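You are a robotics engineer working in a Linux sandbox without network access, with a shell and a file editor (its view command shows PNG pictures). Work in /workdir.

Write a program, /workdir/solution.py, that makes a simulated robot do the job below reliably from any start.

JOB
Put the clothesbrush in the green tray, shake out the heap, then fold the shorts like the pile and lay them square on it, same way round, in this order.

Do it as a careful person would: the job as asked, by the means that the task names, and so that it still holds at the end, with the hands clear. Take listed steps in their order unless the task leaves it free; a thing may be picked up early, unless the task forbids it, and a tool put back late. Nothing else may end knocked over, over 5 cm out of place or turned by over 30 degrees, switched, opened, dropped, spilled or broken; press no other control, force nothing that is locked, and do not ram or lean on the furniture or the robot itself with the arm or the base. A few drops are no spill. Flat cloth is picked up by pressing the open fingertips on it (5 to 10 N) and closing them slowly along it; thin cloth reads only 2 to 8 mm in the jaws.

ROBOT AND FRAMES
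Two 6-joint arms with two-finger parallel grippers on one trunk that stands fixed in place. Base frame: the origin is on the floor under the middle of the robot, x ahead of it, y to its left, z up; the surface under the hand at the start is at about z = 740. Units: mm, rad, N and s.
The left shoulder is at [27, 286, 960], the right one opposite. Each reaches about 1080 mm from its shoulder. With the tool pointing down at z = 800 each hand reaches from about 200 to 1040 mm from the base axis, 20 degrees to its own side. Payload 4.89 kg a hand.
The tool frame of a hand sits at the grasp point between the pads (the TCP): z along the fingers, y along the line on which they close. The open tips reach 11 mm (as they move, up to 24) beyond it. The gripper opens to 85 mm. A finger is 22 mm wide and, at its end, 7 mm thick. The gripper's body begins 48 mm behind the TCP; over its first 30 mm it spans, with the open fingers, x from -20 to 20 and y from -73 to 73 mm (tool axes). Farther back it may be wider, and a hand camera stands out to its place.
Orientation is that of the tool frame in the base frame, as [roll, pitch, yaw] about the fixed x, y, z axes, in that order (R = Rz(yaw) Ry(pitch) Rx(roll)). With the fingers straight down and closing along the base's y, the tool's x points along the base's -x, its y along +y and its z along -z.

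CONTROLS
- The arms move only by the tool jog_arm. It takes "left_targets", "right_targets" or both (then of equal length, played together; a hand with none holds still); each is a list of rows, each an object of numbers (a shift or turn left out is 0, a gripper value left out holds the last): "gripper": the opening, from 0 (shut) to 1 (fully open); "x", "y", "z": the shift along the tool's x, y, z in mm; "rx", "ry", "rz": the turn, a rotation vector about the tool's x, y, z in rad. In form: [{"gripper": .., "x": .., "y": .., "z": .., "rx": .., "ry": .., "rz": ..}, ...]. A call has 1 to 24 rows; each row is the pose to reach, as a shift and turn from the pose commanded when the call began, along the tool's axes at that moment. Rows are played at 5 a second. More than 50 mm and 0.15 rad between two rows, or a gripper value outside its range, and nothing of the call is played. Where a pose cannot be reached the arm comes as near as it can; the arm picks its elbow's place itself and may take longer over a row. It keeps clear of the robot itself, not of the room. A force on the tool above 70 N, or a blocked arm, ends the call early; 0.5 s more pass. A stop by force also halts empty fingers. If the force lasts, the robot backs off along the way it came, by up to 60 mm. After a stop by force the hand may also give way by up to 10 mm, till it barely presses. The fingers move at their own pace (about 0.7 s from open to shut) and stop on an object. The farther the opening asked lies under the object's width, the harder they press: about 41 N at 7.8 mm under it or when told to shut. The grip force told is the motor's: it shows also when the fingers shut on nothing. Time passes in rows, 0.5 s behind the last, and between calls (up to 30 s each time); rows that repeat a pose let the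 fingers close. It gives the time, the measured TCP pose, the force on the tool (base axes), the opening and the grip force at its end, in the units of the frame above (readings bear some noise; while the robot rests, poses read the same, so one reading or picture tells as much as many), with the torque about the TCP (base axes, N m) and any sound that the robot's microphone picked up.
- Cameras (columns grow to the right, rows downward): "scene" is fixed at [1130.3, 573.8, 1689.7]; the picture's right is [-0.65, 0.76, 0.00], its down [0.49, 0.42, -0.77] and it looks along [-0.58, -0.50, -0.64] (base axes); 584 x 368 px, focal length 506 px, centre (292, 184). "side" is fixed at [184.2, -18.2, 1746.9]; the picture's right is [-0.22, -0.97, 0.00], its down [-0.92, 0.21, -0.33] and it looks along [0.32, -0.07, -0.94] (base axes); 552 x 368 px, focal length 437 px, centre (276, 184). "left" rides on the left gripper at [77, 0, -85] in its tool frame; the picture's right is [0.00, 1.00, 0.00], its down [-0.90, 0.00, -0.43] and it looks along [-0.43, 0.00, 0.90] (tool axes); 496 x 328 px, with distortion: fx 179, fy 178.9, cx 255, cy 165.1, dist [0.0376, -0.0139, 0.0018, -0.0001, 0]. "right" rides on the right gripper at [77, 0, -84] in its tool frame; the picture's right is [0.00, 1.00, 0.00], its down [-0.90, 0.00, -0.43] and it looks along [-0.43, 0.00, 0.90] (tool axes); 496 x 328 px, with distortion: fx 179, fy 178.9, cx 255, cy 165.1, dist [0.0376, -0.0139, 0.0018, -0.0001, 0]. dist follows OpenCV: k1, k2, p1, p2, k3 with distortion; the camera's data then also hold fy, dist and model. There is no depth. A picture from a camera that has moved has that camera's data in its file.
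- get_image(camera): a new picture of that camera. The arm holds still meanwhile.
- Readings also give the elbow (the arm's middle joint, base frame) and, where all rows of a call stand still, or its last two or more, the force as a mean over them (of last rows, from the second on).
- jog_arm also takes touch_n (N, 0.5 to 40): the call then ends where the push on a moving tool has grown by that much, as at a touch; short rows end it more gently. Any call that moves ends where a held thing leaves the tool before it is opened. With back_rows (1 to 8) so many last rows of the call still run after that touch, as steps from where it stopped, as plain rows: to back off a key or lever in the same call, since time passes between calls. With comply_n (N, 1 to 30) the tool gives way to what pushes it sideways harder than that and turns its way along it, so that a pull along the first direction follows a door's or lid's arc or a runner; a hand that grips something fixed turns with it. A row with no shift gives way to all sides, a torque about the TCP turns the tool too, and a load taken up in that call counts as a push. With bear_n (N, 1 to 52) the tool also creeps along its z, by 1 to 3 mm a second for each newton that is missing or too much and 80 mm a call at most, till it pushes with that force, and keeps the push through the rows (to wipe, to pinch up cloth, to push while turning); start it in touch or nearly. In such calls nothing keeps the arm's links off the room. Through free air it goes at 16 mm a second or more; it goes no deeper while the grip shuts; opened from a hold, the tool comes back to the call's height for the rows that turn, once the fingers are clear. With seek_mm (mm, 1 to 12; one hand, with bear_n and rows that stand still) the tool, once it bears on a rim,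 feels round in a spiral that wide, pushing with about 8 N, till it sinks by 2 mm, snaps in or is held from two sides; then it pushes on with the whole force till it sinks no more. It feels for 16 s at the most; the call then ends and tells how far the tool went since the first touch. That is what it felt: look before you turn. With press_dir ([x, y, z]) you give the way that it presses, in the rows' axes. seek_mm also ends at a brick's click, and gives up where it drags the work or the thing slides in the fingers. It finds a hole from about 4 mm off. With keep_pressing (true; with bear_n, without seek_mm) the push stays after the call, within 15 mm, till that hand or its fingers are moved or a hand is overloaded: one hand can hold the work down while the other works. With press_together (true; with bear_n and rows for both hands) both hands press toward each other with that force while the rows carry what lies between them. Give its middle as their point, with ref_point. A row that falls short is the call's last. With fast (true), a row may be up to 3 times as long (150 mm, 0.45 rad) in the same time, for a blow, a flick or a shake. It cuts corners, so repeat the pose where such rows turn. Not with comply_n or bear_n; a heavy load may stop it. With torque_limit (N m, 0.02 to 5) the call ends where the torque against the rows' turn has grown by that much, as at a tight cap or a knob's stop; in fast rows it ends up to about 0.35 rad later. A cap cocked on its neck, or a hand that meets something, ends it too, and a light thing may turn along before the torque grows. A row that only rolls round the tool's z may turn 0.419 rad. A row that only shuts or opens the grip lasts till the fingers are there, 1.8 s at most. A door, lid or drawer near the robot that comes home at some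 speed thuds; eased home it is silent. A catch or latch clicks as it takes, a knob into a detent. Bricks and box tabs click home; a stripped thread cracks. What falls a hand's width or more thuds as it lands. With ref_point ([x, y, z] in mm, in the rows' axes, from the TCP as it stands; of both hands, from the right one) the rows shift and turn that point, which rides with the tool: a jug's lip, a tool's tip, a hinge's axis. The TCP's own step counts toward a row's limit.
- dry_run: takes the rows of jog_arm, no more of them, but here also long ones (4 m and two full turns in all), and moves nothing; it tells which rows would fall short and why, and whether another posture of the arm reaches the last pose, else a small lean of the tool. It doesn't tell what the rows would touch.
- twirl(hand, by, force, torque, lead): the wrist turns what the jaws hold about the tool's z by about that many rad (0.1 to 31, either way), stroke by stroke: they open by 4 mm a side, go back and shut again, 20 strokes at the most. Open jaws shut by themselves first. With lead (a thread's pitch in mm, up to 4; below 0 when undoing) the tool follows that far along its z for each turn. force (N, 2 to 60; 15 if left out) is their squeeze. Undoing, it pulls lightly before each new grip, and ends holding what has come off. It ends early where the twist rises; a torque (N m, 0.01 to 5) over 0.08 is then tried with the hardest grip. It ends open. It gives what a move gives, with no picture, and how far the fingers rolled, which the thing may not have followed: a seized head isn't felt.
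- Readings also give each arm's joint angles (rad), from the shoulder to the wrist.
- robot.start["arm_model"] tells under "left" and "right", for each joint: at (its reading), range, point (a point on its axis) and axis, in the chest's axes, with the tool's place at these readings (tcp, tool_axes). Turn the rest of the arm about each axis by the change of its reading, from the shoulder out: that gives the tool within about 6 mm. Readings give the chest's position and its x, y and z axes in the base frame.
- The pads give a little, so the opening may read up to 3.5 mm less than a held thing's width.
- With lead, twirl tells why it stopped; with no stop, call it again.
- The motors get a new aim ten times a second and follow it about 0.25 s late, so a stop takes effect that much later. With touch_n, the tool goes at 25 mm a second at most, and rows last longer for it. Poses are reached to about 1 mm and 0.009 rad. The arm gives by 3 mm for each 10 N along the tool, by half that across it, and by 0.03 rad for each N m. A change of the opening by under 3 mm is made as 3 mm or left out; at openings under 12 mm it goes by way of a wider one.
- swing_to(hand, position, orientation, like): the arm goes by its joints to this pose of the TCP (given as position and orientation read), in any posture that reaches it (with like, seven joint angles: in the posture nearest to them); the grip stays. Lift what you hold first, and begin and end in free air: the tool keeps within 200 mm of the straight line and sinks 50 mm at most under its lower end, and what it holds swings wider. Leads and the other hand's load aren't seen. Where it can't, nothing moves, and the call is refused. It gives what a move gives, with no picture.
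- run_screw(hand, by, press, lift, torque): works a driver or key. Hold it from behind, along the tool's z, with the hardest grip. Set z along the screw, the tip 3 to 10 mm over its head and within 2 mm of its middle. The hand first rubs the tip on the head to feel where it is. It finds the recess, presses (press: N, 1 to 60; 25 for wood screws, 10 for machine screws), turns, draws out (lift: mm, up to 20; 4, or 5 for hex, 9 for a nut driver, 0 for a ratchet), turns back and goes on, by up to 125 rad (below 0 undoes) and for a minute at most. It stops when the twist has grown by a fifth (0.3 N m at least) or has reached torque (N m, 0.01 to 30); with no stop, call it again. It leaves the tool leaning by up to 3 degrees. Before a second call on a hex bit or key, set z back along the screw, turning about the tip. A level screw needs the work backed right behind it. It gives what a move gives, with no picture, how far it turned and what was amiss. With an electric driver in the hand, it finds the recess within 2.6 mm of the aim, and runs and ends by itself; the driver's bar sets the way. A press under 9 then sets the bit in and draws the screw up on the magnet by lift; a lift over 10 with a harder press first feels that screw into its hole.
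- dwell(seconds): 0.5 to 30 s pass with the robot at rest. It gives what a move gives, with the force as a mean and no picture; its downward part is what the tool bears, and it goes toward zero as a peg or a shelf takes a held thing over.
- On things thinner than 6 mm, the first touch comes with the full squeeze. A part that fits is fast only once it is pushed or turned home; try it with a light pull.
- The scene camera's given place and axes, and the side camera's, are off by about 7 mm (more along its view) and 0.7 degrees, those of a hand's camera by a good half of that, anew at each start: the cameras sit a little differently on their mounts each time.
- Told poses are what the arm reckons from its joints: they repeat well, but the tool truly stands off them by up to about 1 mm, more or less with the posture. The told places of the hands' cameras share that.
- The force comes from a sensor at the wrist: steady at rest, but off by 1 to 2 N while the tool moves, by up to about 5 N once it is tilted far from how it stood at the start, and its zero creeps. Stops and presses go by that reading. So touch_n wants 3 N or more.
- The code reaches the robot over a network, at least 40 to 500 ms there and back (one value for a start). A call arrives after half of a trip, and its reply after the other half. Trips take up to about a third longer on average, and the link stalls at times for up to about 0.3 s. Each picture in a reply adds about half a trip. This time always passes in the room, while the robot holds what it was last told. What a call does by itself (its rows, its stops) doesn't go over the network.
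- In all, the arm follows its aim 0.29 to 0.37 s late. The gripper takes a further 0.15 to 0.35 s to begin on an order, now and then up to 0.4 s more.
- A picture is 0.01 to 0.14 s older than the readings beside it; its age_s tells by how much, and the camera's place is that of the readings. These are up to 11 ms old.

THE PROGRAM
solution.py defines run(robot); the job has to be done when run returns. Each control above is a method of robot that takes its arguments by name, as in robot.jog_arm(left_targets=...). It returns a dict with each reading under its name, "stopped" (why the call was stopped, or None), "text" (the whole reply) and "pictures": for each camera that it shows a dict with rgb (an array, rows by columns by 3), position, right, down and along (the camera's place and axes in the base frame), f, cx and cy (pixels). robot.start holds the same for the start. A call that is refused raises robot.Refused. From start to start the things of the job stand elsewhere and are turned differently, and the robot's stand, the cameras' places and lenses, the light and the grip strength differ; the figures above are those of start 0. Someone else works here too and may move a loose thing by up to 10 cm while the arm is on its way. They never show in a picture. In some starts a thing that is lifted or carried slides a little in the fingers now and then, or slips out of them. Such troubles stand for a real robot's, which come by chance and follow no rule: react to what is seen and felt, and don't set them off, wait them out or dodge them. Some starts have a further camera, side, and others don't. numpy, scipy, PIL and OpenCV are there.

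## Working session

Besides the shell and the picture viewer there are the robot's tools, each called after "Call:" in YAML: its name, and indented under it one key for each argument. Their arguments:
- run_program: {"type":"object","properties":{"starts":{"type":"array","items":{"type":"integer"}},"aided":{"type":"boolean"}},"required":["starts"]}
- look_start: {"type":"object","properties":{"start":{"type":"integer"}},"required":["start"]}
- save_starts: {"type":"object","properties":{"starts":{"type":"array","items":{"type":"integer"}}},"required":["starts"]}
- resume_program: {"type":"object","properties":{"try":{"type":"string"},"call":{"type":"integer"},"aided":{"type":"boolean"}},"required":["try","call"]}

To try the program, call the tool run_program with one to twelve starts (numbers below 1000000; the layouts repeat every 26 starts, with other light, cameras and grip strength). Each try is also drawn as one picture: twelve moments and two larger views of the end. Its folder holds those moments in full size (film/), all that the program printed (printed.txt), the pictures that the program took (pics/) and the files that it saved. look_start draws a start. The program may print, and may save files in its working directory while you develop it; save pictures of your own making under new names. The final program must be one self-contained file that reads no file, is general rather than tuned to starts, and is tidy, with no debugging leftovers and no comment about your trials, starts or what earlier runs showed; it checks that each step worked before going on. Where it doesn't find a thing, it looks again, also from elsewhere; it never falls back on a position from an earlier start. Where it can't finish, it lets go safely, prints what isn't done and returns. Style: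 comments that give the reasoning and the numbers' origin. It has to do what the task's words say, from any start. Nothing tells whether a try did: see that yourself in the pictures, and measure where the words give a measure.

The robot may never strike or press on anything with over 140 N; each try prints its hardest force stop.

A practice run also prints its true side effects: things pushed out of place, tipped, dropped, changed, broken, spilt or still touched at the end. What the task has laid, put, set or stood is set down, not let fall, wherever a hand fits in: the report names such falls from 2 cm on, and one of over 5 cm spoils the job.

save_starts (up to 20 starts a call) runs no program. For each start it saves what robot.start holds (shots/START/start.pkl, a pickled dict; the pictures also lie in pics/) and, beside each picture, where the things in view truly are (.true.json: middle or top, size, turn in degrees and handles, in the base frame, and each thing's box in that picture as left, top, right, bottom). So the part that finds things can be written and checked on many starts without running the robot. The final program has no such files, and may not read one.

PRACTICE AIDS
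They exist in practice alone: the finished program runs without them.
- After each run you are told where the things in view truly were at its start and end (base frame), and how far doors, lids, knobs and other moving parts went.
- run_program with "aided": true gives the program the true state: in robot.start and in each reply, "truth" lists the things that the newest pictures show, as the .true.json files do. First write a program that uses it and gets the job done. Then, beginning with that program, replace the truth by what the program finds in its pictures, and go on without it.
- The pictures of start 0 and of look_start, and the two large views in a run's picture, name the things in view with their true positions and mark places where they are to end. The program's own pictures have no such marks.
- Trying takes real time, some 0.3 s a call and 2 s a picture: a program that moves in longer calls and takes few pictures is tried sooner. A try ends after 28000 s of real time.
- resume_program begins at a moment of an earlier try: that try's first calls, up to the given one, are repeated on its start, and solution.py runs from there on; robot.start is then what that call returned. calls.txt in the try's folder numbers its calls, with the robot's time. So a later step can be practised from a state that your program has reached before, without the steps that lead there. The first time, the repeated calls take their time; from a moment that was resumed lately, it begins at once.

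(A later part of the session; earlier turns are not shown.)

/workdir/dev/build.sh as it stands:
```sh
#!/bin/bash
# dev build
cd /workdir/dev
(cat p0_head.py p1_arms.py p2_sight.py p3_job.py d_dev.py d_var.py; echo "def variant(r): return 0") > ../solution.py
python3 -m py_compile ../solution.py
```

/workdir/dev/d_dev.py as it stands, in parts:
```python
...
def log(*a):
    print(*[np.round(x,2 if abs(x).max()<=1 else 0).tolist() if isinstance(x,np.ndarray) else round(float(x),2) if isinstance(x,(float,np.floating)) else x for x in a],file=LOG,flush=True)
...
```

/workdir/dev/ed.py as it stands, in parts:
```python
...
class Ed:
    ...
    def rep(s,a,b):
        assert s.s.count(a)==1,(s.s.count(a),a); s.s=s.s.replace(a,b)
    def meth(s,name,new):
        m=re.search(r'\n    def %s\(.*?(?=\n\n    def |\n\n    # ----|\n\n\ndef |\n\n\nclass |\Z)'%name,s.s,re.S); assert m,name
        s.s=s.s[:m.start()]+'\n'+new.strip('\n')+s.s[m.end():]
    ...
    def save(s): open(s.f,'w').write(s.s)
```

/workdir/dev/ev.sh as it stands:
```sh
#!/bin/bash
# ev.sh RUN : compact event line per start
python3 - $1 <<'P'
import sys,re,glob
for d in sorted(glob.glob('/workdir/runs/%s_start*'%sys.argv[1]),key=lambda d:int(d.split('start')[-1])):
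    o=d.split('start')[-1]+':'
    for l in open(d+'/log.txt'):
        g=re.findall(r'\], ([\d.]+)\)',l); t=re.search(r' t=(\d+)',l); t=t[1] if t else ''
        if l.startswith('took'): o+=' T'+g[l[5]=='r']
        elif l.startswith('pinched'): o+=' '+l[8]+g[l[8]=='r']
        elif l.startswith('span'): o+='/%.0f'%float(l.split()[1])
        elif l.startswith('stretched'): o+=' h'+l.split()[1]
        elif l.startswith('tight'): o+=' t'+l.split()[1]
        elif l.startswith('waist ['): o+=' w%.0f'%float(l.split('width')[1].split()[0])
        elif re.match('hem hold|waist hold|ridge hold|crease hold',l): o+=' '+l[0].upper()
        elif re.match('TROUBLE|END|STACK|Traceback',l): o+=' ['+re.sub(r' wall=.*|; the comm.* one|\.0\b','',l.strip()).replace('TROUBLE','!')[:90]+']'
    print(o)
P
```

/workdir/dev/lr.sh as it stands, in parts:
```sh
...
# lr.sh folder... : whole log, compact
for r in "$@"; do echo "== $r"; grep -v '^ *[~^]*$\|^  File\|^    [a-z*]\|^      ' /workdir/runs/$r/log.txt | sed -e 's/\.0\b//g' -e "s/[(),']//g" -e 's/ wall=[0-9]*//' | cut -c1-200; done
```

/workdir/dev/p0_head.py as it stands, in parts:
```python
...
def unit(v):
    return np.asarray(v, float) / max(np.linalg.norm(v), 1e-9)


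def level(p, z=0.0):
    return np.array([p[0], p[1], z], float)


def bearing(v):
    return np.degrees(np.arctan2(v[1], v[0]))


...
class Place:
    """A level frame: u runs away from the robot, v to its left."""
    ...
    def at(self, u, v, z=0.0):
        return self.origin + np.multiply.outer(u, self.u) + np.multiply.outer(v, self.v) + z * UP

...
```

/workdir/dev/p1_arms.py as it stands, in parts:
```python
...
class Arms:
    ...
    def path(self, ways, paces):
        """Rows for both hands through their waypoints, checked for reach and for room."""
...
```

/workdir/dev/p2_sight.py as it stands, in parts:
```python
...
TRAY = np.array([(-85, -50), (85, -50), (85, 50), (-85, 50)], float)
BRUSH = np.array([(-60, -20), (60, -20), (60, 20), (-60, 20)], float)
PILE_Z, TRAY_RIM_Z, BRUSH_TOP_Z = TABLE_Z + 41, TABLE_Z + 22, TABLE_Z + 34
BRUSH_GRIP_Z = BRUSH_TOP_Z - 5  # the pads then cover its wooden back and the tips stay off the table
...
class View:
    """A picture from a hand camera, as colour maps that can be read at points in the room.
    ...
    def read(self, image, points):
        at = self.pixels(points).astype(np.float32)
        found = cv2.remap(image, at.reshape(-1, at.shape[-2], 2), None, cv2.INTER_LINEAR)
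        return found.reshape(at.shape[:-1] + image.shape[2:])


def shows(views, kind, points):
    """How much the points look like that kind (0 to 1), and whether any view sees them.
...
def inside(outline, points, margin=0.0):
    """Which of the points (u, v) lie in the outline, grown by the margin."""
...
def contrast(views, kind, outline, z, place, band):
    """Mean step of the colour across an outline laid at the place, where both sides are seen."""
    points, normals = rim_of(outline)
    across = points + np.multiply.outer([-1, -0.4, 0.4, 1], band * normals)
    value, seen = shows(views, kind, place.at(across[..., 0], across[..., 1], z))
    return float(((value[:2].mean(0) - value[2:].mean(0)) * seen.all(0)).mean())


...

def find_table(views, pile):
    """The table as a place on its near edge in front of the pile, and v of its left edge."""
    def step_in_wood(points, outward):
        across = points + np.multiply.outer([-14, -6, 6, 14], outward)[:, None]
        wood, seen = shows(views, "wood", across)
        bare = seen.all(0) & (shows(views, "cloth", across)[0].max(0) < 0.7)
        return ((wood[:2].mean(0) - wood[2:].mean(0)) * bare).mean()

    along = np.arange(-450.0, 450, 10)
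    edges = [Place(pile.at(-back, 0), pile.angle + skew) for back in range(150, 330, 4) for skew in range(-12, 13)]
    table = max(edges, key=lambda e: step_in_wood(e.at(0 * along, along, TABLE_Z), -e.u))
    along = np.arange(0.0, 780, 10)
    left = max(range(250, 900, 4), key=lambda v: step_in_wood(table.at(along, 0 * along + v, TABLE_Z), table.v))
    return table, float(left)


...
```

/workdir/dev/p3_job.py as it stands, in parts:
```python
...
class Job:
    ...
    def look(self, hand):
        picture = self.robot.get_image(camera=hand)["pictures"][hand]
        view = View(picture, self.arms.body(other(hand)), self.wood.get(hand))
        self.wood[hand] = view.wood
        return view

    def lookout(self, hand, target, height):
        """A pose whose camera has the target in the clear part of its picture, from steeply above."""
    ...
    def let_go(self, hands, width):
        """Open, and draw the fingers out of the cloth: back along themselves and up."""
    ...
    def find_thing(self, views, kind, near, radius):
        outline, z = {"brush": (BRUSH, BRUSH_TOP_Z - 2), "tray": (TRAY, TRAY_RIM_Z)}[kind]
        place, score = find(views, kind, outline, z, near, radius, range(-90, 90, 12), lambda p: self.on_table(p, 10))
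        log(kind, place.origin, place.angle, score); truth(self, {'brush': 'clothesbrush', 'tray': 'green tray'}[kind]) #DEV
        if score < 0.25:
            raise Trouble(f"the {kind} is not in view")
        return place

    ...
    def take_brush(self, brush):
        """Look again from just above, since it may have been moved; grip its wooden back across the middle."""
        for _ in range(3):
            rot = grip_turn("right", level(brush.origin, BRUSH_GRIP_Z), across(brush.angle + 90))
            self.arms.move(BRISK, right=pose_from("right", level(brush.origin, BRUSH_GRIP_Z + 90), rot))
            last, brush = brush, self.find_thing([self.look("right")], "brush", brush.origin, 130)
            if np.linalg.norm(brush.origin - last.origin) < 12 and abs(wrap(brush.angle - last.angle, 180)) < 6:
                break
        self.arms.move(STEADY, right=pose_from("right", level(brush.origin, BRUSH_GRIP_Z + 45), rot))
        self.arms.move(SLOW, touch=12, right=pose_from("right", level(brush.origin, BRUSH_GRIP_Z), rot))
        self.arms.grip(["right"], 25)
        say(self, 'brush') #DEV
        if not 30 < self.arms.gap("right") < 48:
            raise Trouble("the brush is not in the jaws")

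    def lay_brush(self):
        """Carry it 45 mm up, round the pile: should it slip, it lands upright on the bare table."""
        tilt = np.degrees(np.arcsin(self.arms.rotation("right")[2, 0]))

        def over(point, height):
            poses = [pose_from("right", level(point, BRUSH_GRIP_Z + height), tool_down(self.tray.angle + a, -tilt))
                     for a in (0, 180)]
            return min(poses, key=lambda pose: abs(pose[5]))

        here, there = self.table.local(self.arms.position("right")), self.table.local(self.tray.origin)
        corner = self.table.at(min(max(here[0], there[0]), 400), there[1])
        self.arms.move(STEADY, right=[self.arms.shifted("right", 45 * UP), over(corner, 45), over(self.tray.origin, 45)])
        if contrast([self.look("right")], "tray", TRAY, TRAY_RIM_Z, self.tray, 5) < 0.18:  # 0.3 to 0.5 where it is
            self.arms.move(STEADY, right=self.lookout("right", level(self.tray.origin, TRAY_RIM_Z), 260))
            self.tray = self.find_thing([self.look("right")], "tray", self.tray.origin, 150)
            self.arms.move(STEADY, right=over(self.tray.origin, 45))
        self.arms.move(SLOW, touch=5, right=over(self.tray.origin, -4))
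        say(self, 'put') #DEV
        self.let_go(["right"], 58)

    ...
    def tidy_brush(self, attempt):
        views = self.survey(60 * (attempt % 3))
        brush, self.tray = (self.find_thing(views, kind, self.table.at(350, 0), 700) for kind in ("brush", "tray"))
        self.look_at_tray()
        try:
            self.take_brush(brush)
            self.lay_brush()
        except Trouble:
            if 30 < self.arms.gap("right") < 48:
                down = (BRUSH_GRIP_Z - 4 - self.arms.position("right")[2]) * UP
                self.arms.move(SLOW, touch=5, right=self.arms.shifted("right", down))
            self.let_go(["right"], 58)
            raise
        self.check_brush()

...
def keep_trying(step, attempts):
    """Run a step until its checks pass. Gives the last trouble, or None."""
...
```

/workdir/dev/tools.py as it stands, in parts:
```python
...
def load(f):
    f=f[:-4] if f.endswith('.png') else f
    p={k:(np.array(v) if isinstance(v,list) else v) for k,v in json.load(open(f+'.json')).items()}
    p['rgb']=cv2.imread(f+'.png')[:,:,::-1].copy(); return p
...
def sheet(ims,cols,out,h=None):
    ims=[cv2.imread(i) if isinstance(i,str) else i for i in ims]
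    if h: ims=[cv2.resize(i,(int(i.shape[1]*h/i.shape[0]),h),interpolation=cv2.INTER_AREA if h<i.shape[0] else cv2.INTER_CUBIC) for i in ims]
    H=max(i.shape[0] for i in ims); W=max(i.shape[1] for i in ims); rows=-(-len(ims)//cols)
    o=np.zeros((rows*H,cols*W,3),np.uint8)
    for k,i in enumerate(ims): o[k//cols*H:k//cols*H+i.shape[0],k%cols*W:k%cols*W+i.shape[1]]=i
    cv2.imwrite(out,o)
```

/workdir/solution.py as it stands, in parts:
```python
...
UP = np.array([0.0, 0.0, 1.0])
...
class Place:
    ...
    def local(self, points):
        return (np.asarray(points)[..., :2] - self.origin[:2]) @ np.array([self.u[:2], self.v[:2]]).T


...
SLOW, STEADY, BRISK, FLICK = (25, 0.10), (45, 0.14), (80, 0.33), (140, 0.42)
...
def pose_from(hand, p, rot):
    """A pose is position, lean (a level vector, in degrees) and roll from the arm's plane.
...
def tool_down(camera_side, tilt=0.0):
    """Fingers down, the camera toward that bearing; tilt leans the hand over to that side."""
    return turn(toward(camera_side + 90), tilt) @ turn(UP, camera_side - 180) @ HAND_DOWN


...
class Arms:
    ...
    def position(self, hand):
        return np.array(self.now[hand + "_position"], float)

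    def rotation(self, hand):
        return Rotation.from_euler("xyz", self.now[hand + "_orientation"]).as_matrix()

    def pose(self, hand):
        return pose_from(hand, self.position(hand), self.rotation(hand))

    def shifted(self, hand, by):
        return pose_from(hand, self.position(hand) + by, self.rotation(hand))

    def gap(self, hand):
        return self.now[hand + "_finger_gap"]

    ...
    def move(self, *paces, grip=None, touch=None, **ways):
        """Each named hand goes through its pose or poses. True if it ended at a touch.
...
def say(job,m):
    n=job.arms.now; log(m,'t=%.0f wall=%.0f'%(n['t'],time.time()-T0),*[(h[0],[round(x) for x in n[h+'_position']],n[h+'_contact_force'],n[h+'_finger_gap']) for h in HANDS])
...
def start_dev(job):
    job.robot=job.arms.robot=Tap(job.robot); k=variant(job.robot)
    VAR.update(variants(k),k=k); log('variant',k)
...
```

View /workdir/v/a.png

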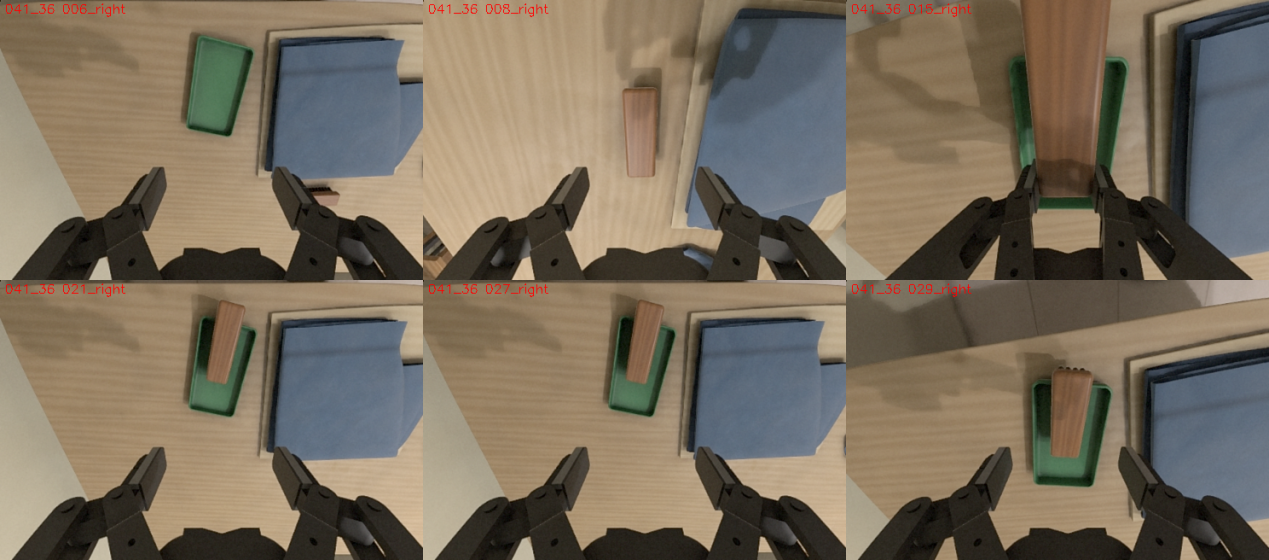

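```bash
cd /workdir/dev; cat tools.py | head -60; cat ed.py; cat t_caught.py | head -30; cat ../runs/041_start36/pics/015_right.json
```

```text
import json, numpy as np, cv2, glob, os
from sheet2 import ortho
def load(f):
    f=f[:-4] if f.endswith('.png') else f
    p={k:(np.array(v) if isinstance(v,list) else v) for k,v in json.load(open(f+'.json')).items()}
    p['rgb']=cv2.imread(f+'.png')[:,:,::-1].copy(); return p
def grid(im,x1,y1,s,step=100):
    im=im.copy()
    for x in range(int(x1//step*step),int(x1-im.shape[0]*s),-step):
        r=int((x1-x)/s); cv2.line(im,(0,r),(8,r),(0,255,255),1); cv2.putText(im,str(x),(10,r+4),0,.4,(0,255,255))
        for y in range(int(y1//step*step),int(y1-im.shape[1]*s),-step):
            cv2.circle(im,(int((y1-y)/s),r),1,(0,255,255),-1)
    for y in range(int(y1//step*step),int(y1-im.shape[1]*s),-step):
        c=int((y1-y)/s); cv2.putText(im,str(y),(c-12,12),0,.4,(0,255,255))
    return im
def og(p,z,x0,x1,y0,y1,s,step=100): return grid(ortho(p,z,float(x0),x1,float(y0),y1,s),x1,y1,s,step)
def sheet(ims,cols,out,h=None):
    ims=[cv2.imread(i) if isinstance(i,str) else i for i in ims]
    if h: ims=[cv2.resize(i,(int(i.shape[1]*h/i.shape[0]),h),interpolation=cv2.INTER_AREA if h<i.shape[0] else cv2.INTER_CUBIC) for i in ims]
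    H=max(i.shape[0] for i in ims); W=max(i.shape[1] for i in ims); rows=-(-len(ims)//cols)
    o=np.zeros((rows*H,cols*W,3),np.uint8)
    for k,i in enumerate(ims): o[k//cols*H:k//cols*H+i.shape[0],k%cols*W:k%cols*W+i.shape[1]]=i
    cv2.imwrite(out,o)
import re
class Ed:
    def __init__(s,f): s.f=f; s.s=open(f).read()
    def rep(s,a,b):
        assert s.s.count(a)==1,(s.s.count(a),a); s.s=s.s.replace(a,b)
    def meth(s,name,new):
        m=re.search(r'\n    def %s\(.*?(?=\n\n    def |\n\n    # ----|\n\n\ndef |\n\n\nclass |\Z)'%name,s.s,re.S); assert m,name
        s.s=s.s[:m.start()]+'\n'+new.strip('\n')+s.s[m.end():]
    def func(s,name,new):
        m=re.search(r'\ndef %s\(.*?(?=\n\n\n|\Z)'%name,s.s,re.S); assert m,name
        s.s=s.s[:m.start()]+'\n'+new.strip('\n')+s.s[m.end():]
    def save(s): open(s.f,'w').write(s.s)
from tools import *
exec(open('p0_head.py').read()+open('p1_arms.py').read()+open('p2_sight.py').read())
def m(f,wood):
    c=load(f); v=View(c,None,wood)
    (top, bottom), (left, right) = np.int32(c["f"] * np.array([[0.5, 0.66], [-0.45, 0.45]]) + [[c["cy"]], [c["cx"]]])
    return [round(float((v.maps[k][top:bottom, left:right] > t).mean()),2) for k,t in (('cloth',.5),('cloth',.35),('hanging',.45),('hanging',.3))]
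d='../runs/026_start2/pics/'; w=View(load(d+'002_left')).wood
for n in (84,89,93,162,2): print(n,m(d+'%03d_left'%n,w))
for s in (21,6,9,13):
    d=f'../runs/028_start{s}/pics/'; fs=sorted(f for f in glob.glob(d+'*.png') if '/000_' not in f); W={'left':View(load(fs[0])).wood,'right':View(load(fs[1])).wood}
    i=[k for k,f in enumerate(fs) if 'scene' in f][0]
    for f in [f for f in fs[i+1:] if 'side' not in f][:2]: print(s,os.path.basename(f),m(f,W[f.split('_')[-1][:-4]]))
{"position": [515.9, -449.5, 897.5], "right": [0.2028, 0.9793, -0.0027], "down": [0.8872, -0.1826, 0.4237], "along": [0.4143, -0.0882, -0.9058], "f": 179.0, "cx": 255.0, "cy": 165.1, "fy": 178.9, "dist": [0.0376, -0.0139, 0.0018, -0.0001, 0], "model": "radial", "age_s": 0.03}
```

```bash
cd /workdir/dev; bash ev.sh 041 | cut -c1-900; S=n C=3 H=330 python3 pick.py 041 29,35,43,45,51,56 S
```

```text
29: l5.2 T2.7/555 T2.1/672 H w364 l4.4 r4.0 h169 W w360 l36.8 l4.8 r8.0 t2 R r6.7 l8.4 t2 C [STACK over [-1, 3, -1, -15] rough 15.11] [END None t=241]
35: l8.8 T2.0/652 T2.7/709 H w402 [! the waist does not lie open t=113] l3.2 T2.0/592 T2.0/703 H w380 l4.4 r4.4 h170 W w356 l34.3 l6.8 r7.1 t1 R r10.4 l11.6 t1 C [STACK over [-1, -3, -5, 5] rough 13.81] [END None t=329]
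36: [! the brush does not lie in the tray t=27] [! the brush is not in the jaws t=46] [! the brush does not lie in the tray t=74] [! the brush does not lie in the tray t=106] [! the brush does not lie in the tray t=143] l5.4 T2.7/324 T4.4/671 H w386 l8.2 r7.5 h170 W w363 [! inner the waist does not lie open] w361 l3.1 r4.4 h157 W [! inner stopped in row 24 (right hand): the held thing left the tool] w303 l3.7 r6.5 h170 W w9 [! inner the waist does not lie open] [! the waist does not lie open t=355] l2.4 T2.4/629 T1.7/675 H w364 l2.7 r7.5 h170 W w356 l20.7 l7.1 r7.5 t4 R [! the halves do not lie on each other t=525] l2.4 T2.4/519 T2.0/673 H w370 l4.4 r3.7 h169 W w358 l31.6 l7.5 r6.8 t2 R [! the halves do not lie on each other t=709] [END the halves do not lie on each other t=709]
43: l8.4 T2.4/557 T2.4/666 H w367 l4.3 r4.3 h168 W w360 l41.3 l7.7 r5.5 t2 R r7.7 l8.9 t1 C [STACK over [-1, 1, 3, -11] rough 22.82] [END None t=233]
45: l6.5 T1.7/550 T2.4/670 H w370 l4.1 r3.6 h170 W w369 l37.2 l3.6 r7.9 t2 R r9.1 l7.7 t2 C [STACK over [-1, -5, -1, 5] rough 17.39] [END None t=238]
51: l7.6 T1.9/563 T2.4/671 H w371 l5.9 r3.2 h170 W w368 [! inner stopped in row 12 (left hand): the force on the tool passed its limit at 70 N (the] w366 l7.6 r7.3 h168 W w361 l48.9 l8.4 r8.4 t2 R r11.9 l10.0 t2 C [STACK over [1, -1, -7, -13] rough 12.78] [END None t=275]
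56: [! stopped in row 18 (right hand): the held thing left the tool t=25] l6.4 T2.4/647 T2.4/693 H w378 l5.6 r4.4 h170 W w362 l36.4 l8.4 r5.2 t1 R r6.8 l10.0 t1 C [STACK over [-3, -5, -5, -3] rough 12.04] [END None t=276]
167: l7.2 T3.6/633 T0.0 T2.4/692 H w376 l4.0 r5.2 h169 W w354 l30.8 l4.4 r9.2 t2 R [! the halves do not lie on each other t=252] l6.0 T2.4/495 T2.8/578 T2.4/662 H w386 l0.0 r4.4 [! inner the left hand does not hold the waist's corner] w340 l4.8 r4.8 h170 W w350 l18.8 l4.8 r8.0 t3 R r8.4 l8.8 t2 C [STACK over [-1, 19, -11, -7] rough 9.74] [! the shorts do not lie square on the pile t=548] l8.0 T2.0/614 T2.4/689 H w312 l3.2 r0.0 [! inner the right hand does not hold the waist's corner] w291 [! the waist does not lie open t=673] [END the waist does not lie open t=673]
```

View /workdir/v/a.png

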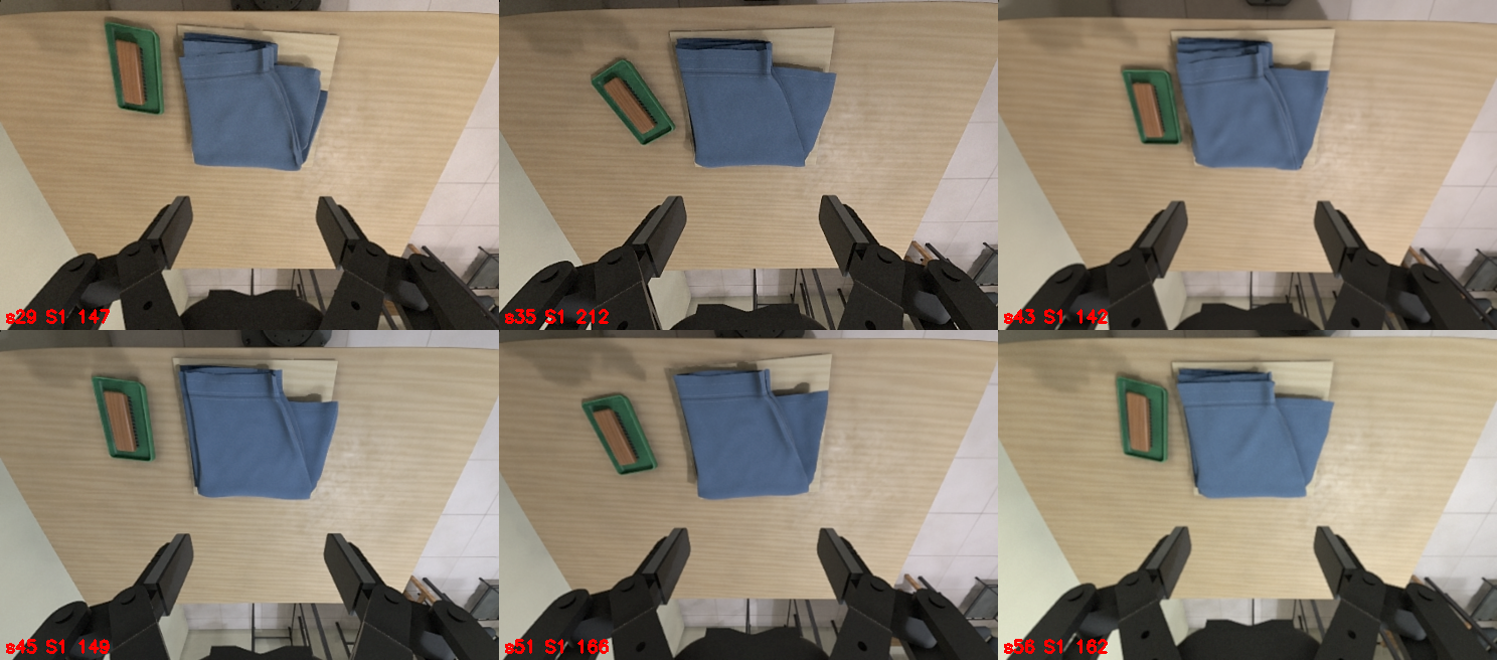

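```bash
cd /workdir/dev; for s in 29 35 43 45 51 56 167; do echo == $s; grep -A1 "^STACK" ../runs/041_start$s/log.txt | sed -e 's/\.0\b//g' -e "s/[(),']//g" | cut -c1-260; done; python3 - <<'P'
import json,glob
f=sorted(glob.glob('/workdir/shots/0/*true.json')+glob.glob('/workdir/shots/0/pics/*true.json'))
print(f)
for t in json.load(open(f[0])) if isinstance(json.load(open(f[0])),list) else json.load(open(f[0]))['things']: print(t)
P
```

```text
== 29
STACK over [-1 3 -1 -15] rough 15.11
   TRUE [[-88 128 785] [-51 152 784] [-120 15 813] [-123 25 792] [-126 -142 784]] open 0.31 top 819 X [[135 119] [-85 135] [-124 -148] [133 -148]]
== 35
STACK over [-1 -3 -5 5] rough 13.81
   TRUE [[-62 162 770] [-64 174 777] [-119 35 792] [-105 36 810] [-117 -149 788]] open 0.3 top 816 X [[126 -137] [142 123] [-64 174] [-117 -149]]
== 43
STACK over [-1 1 3 -11] rough 22.82
   TRUE [[-79 154 792] [-50 147 783] [-110 14 814] [-121 26 792] [-116 -143 786]] open 0.3 top 821 X [[118 -152] [135 119] [-79 154] [-114 -150]]
== 45
STACK over [-1 -5 -1 5] rough 17.39
   TRUE [[-57 159 774] [-82 163 790] [-135 44 793] [-120 31 816] [-130 -139 792]] open 0.31 top 822 X [[136 137] [-82 163] [-130 -139] [121 -137]]
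== 51
STACK over [1 -1 -7 -13] rough 12.78
   TRUE [[-61 147 781] [-87 150 799] [-131 36 792] [-126 22 812] [-134 -149 793]] open 0.31 top 819 X [[121 -151] [135 127] [-87 150] [-134 -149]]
== 56
STACK over [-3 -5 -5 -3] rough 12.04
   TRUE [[-67 164 772] [-78 171 778] [-133 35 790] [-111 42 805] [-115 -151 797]] open 0.31 top 814 X [[128 -132] [136 131] [-78 171] [-115 -151]]
== 167
STACK over [-1 19 -11 -7] rough 9.74
   TRUE [[-68 151 789] [-64 164 773] [-117 20 809] [-117 -16 809] [-60 -144 804]] open 0.31 top 828 X [[126 -152] [132 138] [-64 164] [-98 -169]]
['/workdir/shots/0/pics/000_left.true.json', '/workdir/shots/0/pics/000_right.true.json', '/workdir/shots/0/pics/000_scene.true.json', '/workdir/shots/0/pics/000_side.true.json']
{'name': 'clothesbrush', 'centre': [715.0, -83.0, 757.0], 'size': [120.0, 40.0, 34.0], 'yaw': 73.0, 'tilt': 0, 'foot_top_z': [740.0, 774.0], 'box': [130, 176, 182, 203]}
{'name': 'brush tray', 'top': [411.0, -414.0, 744.0], 'size': [94.0, 164.0], 'yaw': 93.0}
{'name': 'blue work shorts', 'centre': [562.0, 197.0, 773.0], 'corners': [[713.0, 156.0, 748.0], [615.0, 327.0, 745.0], [491.0, 319.0, 750.0], [424.0, 88.0, 773.0]], 'top_z': 849.0, 'own_corners': [[514.0, 176.0, 742.0], [627.0, 167.0, 741.0], [616.0, 162.0, 769.0], [571.0, 134.0, 742.0]], 'lies_open': 0.21, 'neck': [655.0, 209.0, 788.0], 'box': [210, 55, 335, 194]}
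{'name': 'folded blue shorts', 'centre': [481.0, -135.0, 773.0], 'size': [317.0, 278.0, 16.0], 'yaw': 90.0, 'tilt': 0, 'foot_top_z': [765.0, 781.0], 'box': [-8, -1, 182, 158]}
{'name': 'folded blue shorts', 'centre': [490.0, -133.0, 757.0], 'size': [317.0, 278.0, 16.0], 'yaw': 88.0, 'tilt': 0, 'foot_top_z': [746.0, 767.0], 'box': [-7, -6, 178, 86]}
{'name': 'plywood board', 'centre': [478.0, -140.0, 744.0], 'size': [340.0, 310.0, 9.0], 'yaw': 89.0, 'tilt': 0, 'foot_top_z': [740.0, 749.0], 'box': [-8, -7, 198, 161]}
{'name': 'green tray', 'centre': [411.0, -414.0, 751.0], 'size': [100.0, 170.0, 22.0], 'yaw': 93.0, 'tilt': 0, 'foot_top_z': [740.0, 762.0], 'box': [-7, 76, 3, 98]}
```

```bash
cd /workdir/dev; for f in ../runs/0{26,28,29,3?,40}_start*/log.txt; do if grep -q "^STACK" $f; then echo == $f $(grep -o "HEM_LAYER = .*" $(dirname $f)/solution.py); grep -A1 "^STACK" $f | sed -e 's/\.0\b//g' -e "s/[(),']//g" | cut -c1-200; fi; done; grep -h -A1 "^half\|^pile again" ../runs/041_start{29,35,43,45,51,56}/log.txt | sed -e 's/\.0\b//g' -e "s/[(),']//g" | cut -c1-200 | grep -v '^--'
```

```text
== ../runs/026_start13/log.txt HEM_LAYER = 385.0, 590.0, 475.0, 200.0
STACK over [-3 -5 -6 -12] rough 9.25
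   TRUE [[-86 140 788] [-83 120 783] [-120 45 806] [-141 54 783] [-134 -126 786]] open 0.3 top 811
== ../runs/026_start14/log.txt HEM_LAYER = 385.0, 590.0, 475.0, 200.0
STACK over [5 -1 -8 -12] rough 10.95
   TRUE [[-74 118 782] [-99 128 790] [-147 47 789] [-125 42 800] [-157 -141 794]] open 0.31 top 814
== ../runs/026_start17/log.txt HEM_LAYER = 385.0, 590.0, 475.0, 200.0
STACK over [1 1 14 -4] rough 8.51
   TRUE [[-94 125 784] [-63 134 784] [-120 43 802] [-139 28 791] [-140 -142 785]] open 0.3 top 818
== ../runs/026_start6/log.txt HEM_LAYER = 385.0, 590.0, 475.0, 200.0
STACK over [21 19 -4 -16] rough 12.53
   TRUE [[-31 126 783] [-82 110 782] [-143 49 806] [-152 14 797] [-160 -133 761]] open 0.3 top 815
== ../runs/026_start9/log.txt HEM_LAYER = 385.0, 590.0, 475.0, 200.0
STACK over [1 -9 0 -12] rough 9.04
   TRUE [[-64 141 781] [-98 123 778] [-150 50 790] [-131 54 794] [-157 -135 788]] open 0.31 top 808
== ../runs/029_start0/log.txt HEM_LAYER = 385.0, 590.0, 475.0, 205.0
STACK over [17 9 -4 0] rough 8.21
   TRUE [[-72 117 799] [-67 150 788] [-130 20 784] [-146 -8 791] [-137 -151 805]] open 0.32 top 813
== ../runs/029_start14/log.txt HEM_LAYER = 385.0, 590.0, 475.0, 205.0
STACK over [7 7 -2 -10] rough 24.31
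   TRUE [[-58 147 783] [-85 126 781] [-144 9 800] [-122 5 818] [-128 -164 789]] open 0.3 top 822
== ../runs/029_start2/log.txt HEM_LAYER = 385.0, 590.0, 475.0, 205.0
STACK over [3 1 4 0] rough 9.28
   TRUE [[-80 146 788] [-49 146 783] [-133 15 814] [-134 37 799] [-142 -136 785]] open 0.3 top 822
== ../runs/034_start33/log.txt HEM_LAYER = 380.0, 590.0, 475.0, 210.0
STACK over [-3 -9 8 -4] rough 24.29
   TRUE [[-75 126 783] [-93 149 789] [-132 51 798] [-109 17 808] [-130 -133 783]] open 0.3 top 816
== ../runs/034_start34/log.txt HEM_LAYER = 380.0, 590.0, 475.0, 210.0
STACK over [11 13 -4 -6] rough 9.2
   TRUE [[-64 106 788] [-75 136 801] [-150 -20 794] [-127 21 802] [-129 -155 806]] open 0.3 top 813
== ../runs/034_start41/log.txt HEM_LAYER = 380.0, 590.0, 475.0, 210.0
STACK over [21 7 -6 -8] rough 15.15
   TRUE [[-62 151 782] [-85 145 784] [-163 22 771] [-130 23 819] [-128 -153 793]] open 0.31 top 822
== ../runs/034_start44/log.txt HEM_LAYER = 380.0, 590.0, 475.0, 210.0
STACK over [-1 25 6 -10] rough 11.13
   TRUE [[-105 105 791] [-64 117 787] [-132 5 819] [-143 -7 796] [-135 -161 799]] open 0.31 top 819
== ../runs/035_start27/log.txt HEM_LAYER = 380.0, 590.0, 475.0, 210.0
STACK over [1 11 -6 -6] rough 9.72
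   TRUE [[-97 116 789] [-54 143 787] [-140 18 803] [-146 2 789] [-133 -165 797]] open 0.31 top 810 X [[127 -154] [126 120] [-97 116] [-135 -164]]
== ../runs/038_start27/log.txt HEM_LAYER = 380.0, 590.0, 475.0, 210.0
STACK over [31 63 -8 -10] rough 9.91
   TRUE [[-104 -105 782] [-59 138 786] [-144 14 789] [-178 -72 786] [-128 -165 802]] open 0.35 top 818 X [[125 -155] [113 123] [-58 145] [-128 -194]]
== ../runs/039_start27/log.txt HEM_LAYER = 380.0, 590.0, 475.0, 210.0
STACK over [3 11 -4 -10] rough 9.52
   TRUE [[-97 113 793] [-58 139 786] [-140 20 802] [-146 2 789] [-136 -164 797]] open 0.31 top 809 X [[126 -158] [116 119] [-97 113] [-137 -164]]
== ../runs/040_start27/log.txt HEM_LAYER = 380.0, 590.0, 475.0, 210.0
STACK over [-3 5 6 -2] rough 10.26
   TRUE [[-79 128 789] [-43 144 786] [-126 23 809] [-133 13 791] [-127 -158 797]] open 0.31 top 815 X [[117 -163] [131 126] [-79 128] [-129 -157]]
pile again [489 -97 0] -2.95 0.82
   TRUE folded blue shorts [490 -93 773] 88
half [215 215 215 217 217 220 220 220 222 225 231] slope 3.98 crease -0.68 sides [[-2 255] [14 275] [22 282] [27 289]]
   TRUE [[215 291 751] [205 284 774] [-248 154 807] [-238 168 793] [-244 -5 782]] open 0.47 top 816 X [[-244 -13] [220 29] [214 294] [-239 171]]
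pile again [490 -98 0] -3.5 0.57
   TRUE folded blue shorts [491 -93 773] 88
pile again [639 -46 0] 0.71 0.84
   TRUE folded blue shorts [647 -42 773] 91
pile again [638 -46 0] 0.54 0.85
   TRUE folded blue shorts [647 -42 773] 91
half [209 209 209 208 211 214 214 217 219 222 225] slope 4.8 crease -8.28 sides [[-14 255] [6 276] [15 288] [20 293]]
   TRUE [[216 292 757] [210 295 745] [-231 158 793] [-232 149 800] [-234 -22 783]] open 0.47 top 808 X [[-234 -22] [218 19] [216 292] [-231 158]]
pile again [638 -48 0] 0.06 0.59
   TRUE folded blue shorts [648 -42 773] 91
pile again [624 -65 0] 1.38 0.82
   TRUE folded blue shorts [626 -61 773] 92
half [204 204 205 208 208 208 211 211 212 215 218] slope 3.67 crease -10.22 sides [[-7 252] [2 271] [9 283] [12 289]]
   TRUE [[209 290 751] [208 275 765] [-221 149 807] [-225 162 793] [-232 -3 781]] open 0.45 top 817 X [[-232 -13] [217 20] [209 290] [-227 161]]
pile again [625 -66 0] 0.58 0.57
   TRUE folded blue shorts [626 -61 773] 92
pile again [478 -151 0] -0.83 0.83
   TRUE folded blue shorts [478 -150 773] 90
half [241 241 241 244 244 244 247 247 250 253 259] slope 4.63 crease 24.33 sides [[-20 252] [-3 272] [2 277] [6 284]]
   TRUE [[199 277 770] [208 290 748] [-244 164 796] [-250 146 809] [-255 -21 777]] open 0.48 top 815 X [[-255 -21] [213 17] [208 290] [-245 166]]
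pile again [478 -153 0] -1.32 0.58
   TRUE folded blue shorts [478 -150 773] 90
pile again [492 -20 0] 4.12 0.87
   TRUE folded blue shorts [495 -15 773] 95
half [226 226 226 226 226 226 229 229 229 232 238] slope 2.63 crease 11.57 sides [[-4 261] [13 282] [17 284] [19 293]]
   TRUE [[203 273 766] [212 290 741] [-243 176 793] [-252 159 811] [-261 -9 784]] open 0.47 top 820 X [[-261 -9] [210 27] [212 290] [-243 176]]
pile again [493 -21 0] 3.48 0.58
   TRUE folded blue shorts [495 -15 773] 95
pile again [547 -211 0] 0.7 0.82
   TRUE folded blue shorts [549 -209 773] 91
half [217 217 217 217 217 217 217 220 223 226 229] slope 3.26 crease 1.2 sides [[-13 261] [5 279] [17 289] [23 292]]
   TRUE [[217 293 753] [213 296 741] [-241 165 793] [-243 168 800] [-246 -22 790]] open 0.48 top 811 X [[-246 -22] [217 30] [217 293] [-247 162]]
pile again [548 -212 0] -0.08 0.57
   TRUE folded blue shorts [549 -209 773] 91
```

```bash
cd /workdir/dev; cat > t_held.py <<'P'
from tools import *
import re,sys
exec(open('p0_head.py').read()+open('p1_arms.py').read()+open('p2_sight.py').read())
def held_middle(view, place, z):
    u = np.arange(-130.0, 131, 2)
    value, seen = shows([view], "brush", place.at(u[None], np.arange(-10.0, 11, 5)[:, None], z))
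    votes = (np.median(value, axis=0) - 0.3) * seen.all(0)
    fits = np.array([votes[abs(u - middle) < BRUSH[:, 0].max()].sum() for middle in u])
    return u[fits > fits.max() - 0.5].mean(), fits.max(), np.median(value,axis=0)[seen.all(0)], u[seen.all(0)][[0,-1]]
ims=[]
for d in sorted(glob.glob('../runs/04[1-9]_start*')+glob.glob('../runs/034_start*')+glob.glob('../runs/029_start*')+glob.glob('../runs/028_start*')):
    fs=sorted(f for f in glob.glob(d+'/pics/*_right.png') if '/000_' not in f)
    if not fs: continue
    w=View(load(fs[0])).wood
    for f in fs[:9]:
        p=load(f); z=np.array([0,0,-1.]); 
        x=unit(-0.9*p['down']-0.43*p['along']); zz=unit(-0.43*p['down']+0.9*p['along'])
        tcp=p['position']-77*x+84*zz
        if abs(tcp[2]-814)<3:
            r=held_middle(View(p,None,w),Place(tcp,bearing(x)),tcp[2]+5)
            m=re.search(r"put t.*\('r', \[(.*?)\].*\n(?:.*\n)*?.*TRUE clothesbrush \[(.*?)\]",open(d+'/log.txt').read())
            true=(np.array(eval(m[2]))-np.array(eval(m[1])))@unit(level(x)) if m else 0
            print(d[8:],os.path.basename(f),round(r[0]),round(r[1],1),'true %.0f'%true,r[3],''.join(str(min(9,int(v*10))) for v in r[2][::2])); ims.append(f); break
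sheet(ims[-12:],4,'../v/a.png',h=220)
P
python3 t_held.py
```

```text
029_start1 015_right.png 0 30.4 true -5 [-52. 100.] 999999999899989884573337889700000000000
029_start14 015_right.png 0 27.0 true -1 [-52. 100.] 078899888887876443598989999900000000000
029_start18 015_right.png -10 25.3 true -14 [-42. 106.] 10999999997556999999999000000000100000
029_start2 015_right.png 2 31.0 true 2 [-54. 100.] 999999999998985555565689999970000000000
029_start24 015_right.png 1 30.7 true 1 [-52. 100.] 899999999999998899436227899920000000001
029_start8 015_right.png 0 26.5 true 3 [-52. 100.] 989998988887344635776799999800000000000
034_start27 015_right.png 14 23.7 true 4 [-54.  98.] 200000999999999999978433668894000000000
034_start30 015_right.png 15 21.0 true -2 [-52. 100.] 000000699999999977545898889870000000000
034_start31 017_right.png -2 31.4 true -2 [-52. 100.] 899999999998995467665999899700000000000
034_start33 015_right.png -1 28.3 true 2 [-62.  98.] 01898999999898878755654598998700000000001
034_start34 015_right.png 0 30.2 true 0 [-52. 100.] 899999997978754897967988999900000000000
034_start41 015_right.png -8 30.4 true -3 [-54. 100.] 999999999999999899989654423100000000000
034_start44 015_right.png 0 27.9 true 4 [-40. 106.] 9998879753639999999999999000000000000
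041_start167 017_right.png -8 27.2 true -15 [-52. 100.] 898997878989988856557889880000000000000
041_start29 015_right.png -2 29.1 true -3 [-52. 100.] 599999999999987655545988999200000000011
041_start35 017_right.png 3 32.2 true -5 [-62.  98.] 00059999999999999999999998655340000000000
041_start36 015_right.png 56 30.0 true 50 [-52. 100.] 000000000000077477568999999999999999999
041_start43 015_right.png 16 22.5 true -1 [-56.  98.] 000000089999999999897775659996000000000
041_start45 015_right.png 0 28.5 true 1 [-52. 100.] 999988989887865566537989999900000000000
041_start51 015_right.png 0 30.2 true -1 [-54. 100.] 059999999999999999868324589950000000000
041_start56 031_right.png 5 24.9 true 1 [-54. 100.] 018898888898776555447888999970000000000
```

View /workdir/v/a.png

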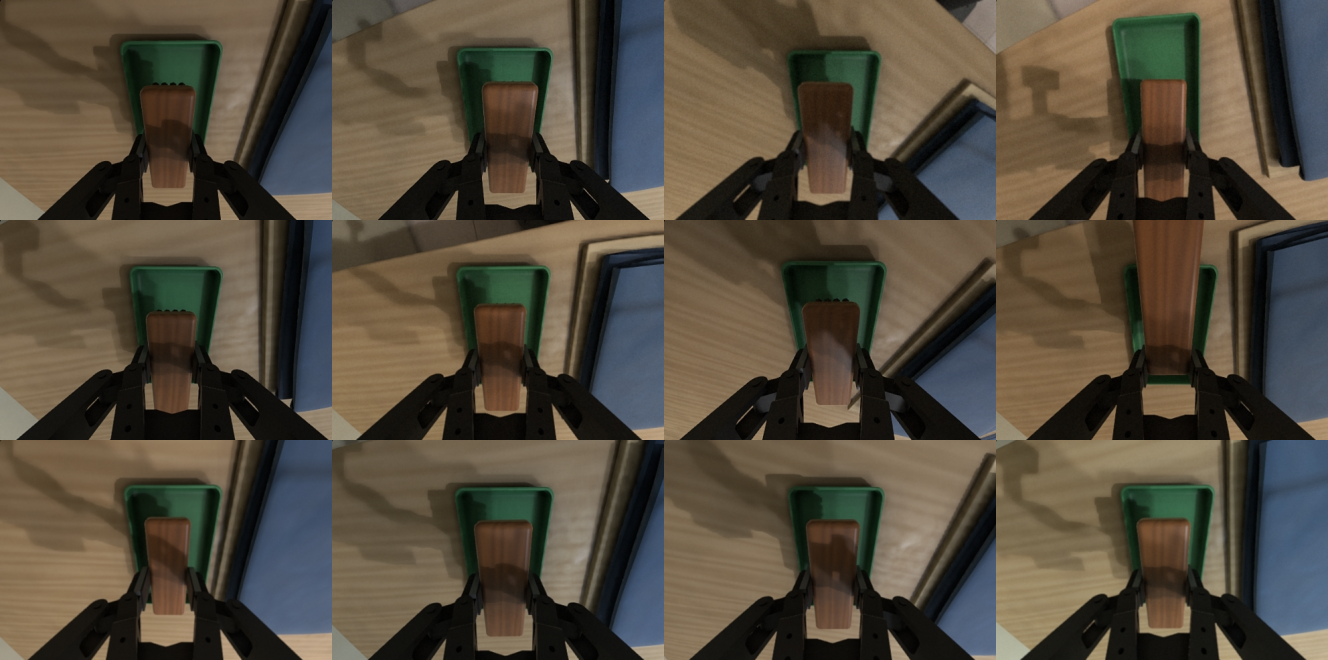

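```bash
cd /workdir/dev; python3 - <<'P'
from ed import *
e=Ed('p2_sight.py')
e.rep('''def find_table(views, pile):''','''def held_middle(view, grip, z):
    """How far along the grip's u the middle of the held brush is.

    The end right under the camera tells it whatever its height; the other end counts only
    once the brush has slid so far that the first is out of the picture.
    """
    u = np.arange(-24.0, 131, 2)
    value, seen = shows([view], "brush", grip.at(u[None], np.arange(-10.0, 11, 5)[:, None], z))
    votes = (np.median(value, axis=0) - 0.3) * seen.all(0)
    middles = np.arange(-60.0, 61, 2)
    fits = np.array([votes[abs(u - middle) < BRUSH[:, 0].max()].sum() for middle in middles])
    return middles[fits > fits.max() - 0.5].mean()


def find_table(views, pile):''')
e.save()
e=Ed('p3_job.py')
e.rep('''        self.arms.move(STEADY, right=pose_from("right", level(brush.origin, BRUSH_GRIP_Z + 45), rot))
        self.arms.move(SLOW, touch=12, right=pose_from("right", level(brush.origin, BRUSH_GRIP_Z), rot))
''','''        # Fingertips that would sweep over the tray stay above its rim, or they would take it along.
        sweep = brush.at(*np.mgrid[-11:12:11, -50:51:10])
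        z = TRAY_RIM_Z + 24 if inside(TRAY, self.tray.local(sweep), 8).any() else BRUSH_GRIP_Z
        self.arms.move(STEADY, right=pose_from("right", level(brush.origin, BRUSH_GRIP_Z + 55), rot))
        self.arms.move(SLOW, touch=12, right=pose_from("right", level(brush.origin, z), rot))
''')
e.meth('lay_brush','''
    def carry_brush(self):
        """Carry it 45 mm up, round the pile: should it slip, it lands upright on the bare table."""
        tilt = np.degrees(np.arcsin(self.arms.rotation("right")[2, 0]))
        z = self.arms.position("right")[2] + 45

        def over(point):
            poses = [pose_from("right", level(point, z), tool_down(self.tray.angle + a, -tilt)) for a in (0, 180)]
            return min(poses, key=lambda pose: abs(pose[5]))

        here, there = self.table.local(self.arms.position("right")), self.table.local(self.tray.origin)
        corner = self.table.at(min(max(here[0], there[0]), 400), there[1])
        self.arms.move(STEADY, right=[self.arms.shifted("right", 45 * UP), over(corner), over(self.tray.origin)])
        view = self.look("right")
        if contrast([view], "tray", TRAY, TRAY_RIM_Z, self.tray, 5) < 0.18:  # 0.3 to 0.5 where it is
            self.arms.move(STEADY, right=self.lookout("right", level(self.tray.origin, TRAY_RIM_Z), 260))
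            self.tray = self.find_thing([self.look("right")], "tray", self.tray.origin, 150)
            self.arms.move(STEADY, right=over(self.tray.origin))
            view = self.look("right")
        # It may have slid in the fingers: its middle, not the hand, belongs over the tray's.
        for _ in range(3):
            grip = Place(self.arms.position("right"), bearing(self.arms.rotation("right")[:, 0]))
            miss = self.tray.origin - grip.at(held_middle(view, grip, z), 0)
            log('  miss', miss) #DEV
            if np.linalg.norm(miss) < 8:
                break
            self.arms.move(SLOW, right=self.arms.shifted("right", miss))
            view = self.look("right")

    def set_brush_down(self):
        if 30 < self.arms.gap("right") < 48:
            down = (BRUSH_GRIP_Z - 6 - self.arms.position("right")[2]) * UP
            self.arms.move(SLOW, touch=5, right=self.arms.shifted("right", down))
        say(self, 'put') #DEV
        self.let_go(["right"], 58)
''')
e.rep('''            self.lay_brush()
        except Trouble:
            if 30 < self.arms.gap("right") < 48:
                down = (BRUSH_GRIP_Z - 4 - self.arms.position("right")[2]) * UP
                self.arms.move(SLOW, touch=5, right=self.arms.shifted("right", down))
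            self.let_go(["right"], 58)
            raise
''','''            self.carry_brush()
        finally:
            self.set_brush_down()
''')
e.s=e.s.rstrip('\n')+'\n'
e.save()
P
cat > d_brush.py <<'P'
def run(robot):
    job=Job(robot); start_dev(job)
    try:
        import os
        k=int(open('/tmp/var.txt').read()); open('/tmp/var.txt','w').write(str(k+1))
        offs=[(45,0,0),(0,42,0),(0,-76,0),(0,0,80),(-50,10,15),(0,26,0),(120,0,0),(20,30,40)][k%8]; log('offs',offs)
        carry=job.carry_brush
        def bad():
            carry(); job.carry_brush=carry
            job.arms.move(SLOW,right=job.arms.shifted('right',offs[0]*job.tray.u+offs[1]*job.tray.v)+np.r_[0,0,0,0,0,offs[2]])
        job.carry_brush=bad
        say(job,'END %s'%keep_trying(job.tidy_brush,4))
    except Exception:
        import traceback; log(traceback.format_exc())
P
echo 0 > /tmp/var.txt; bash build.sh; cat d_brush.py >> ../solution.py; python3 -m py_compile ../solution.py
```

```text
(no output)
```

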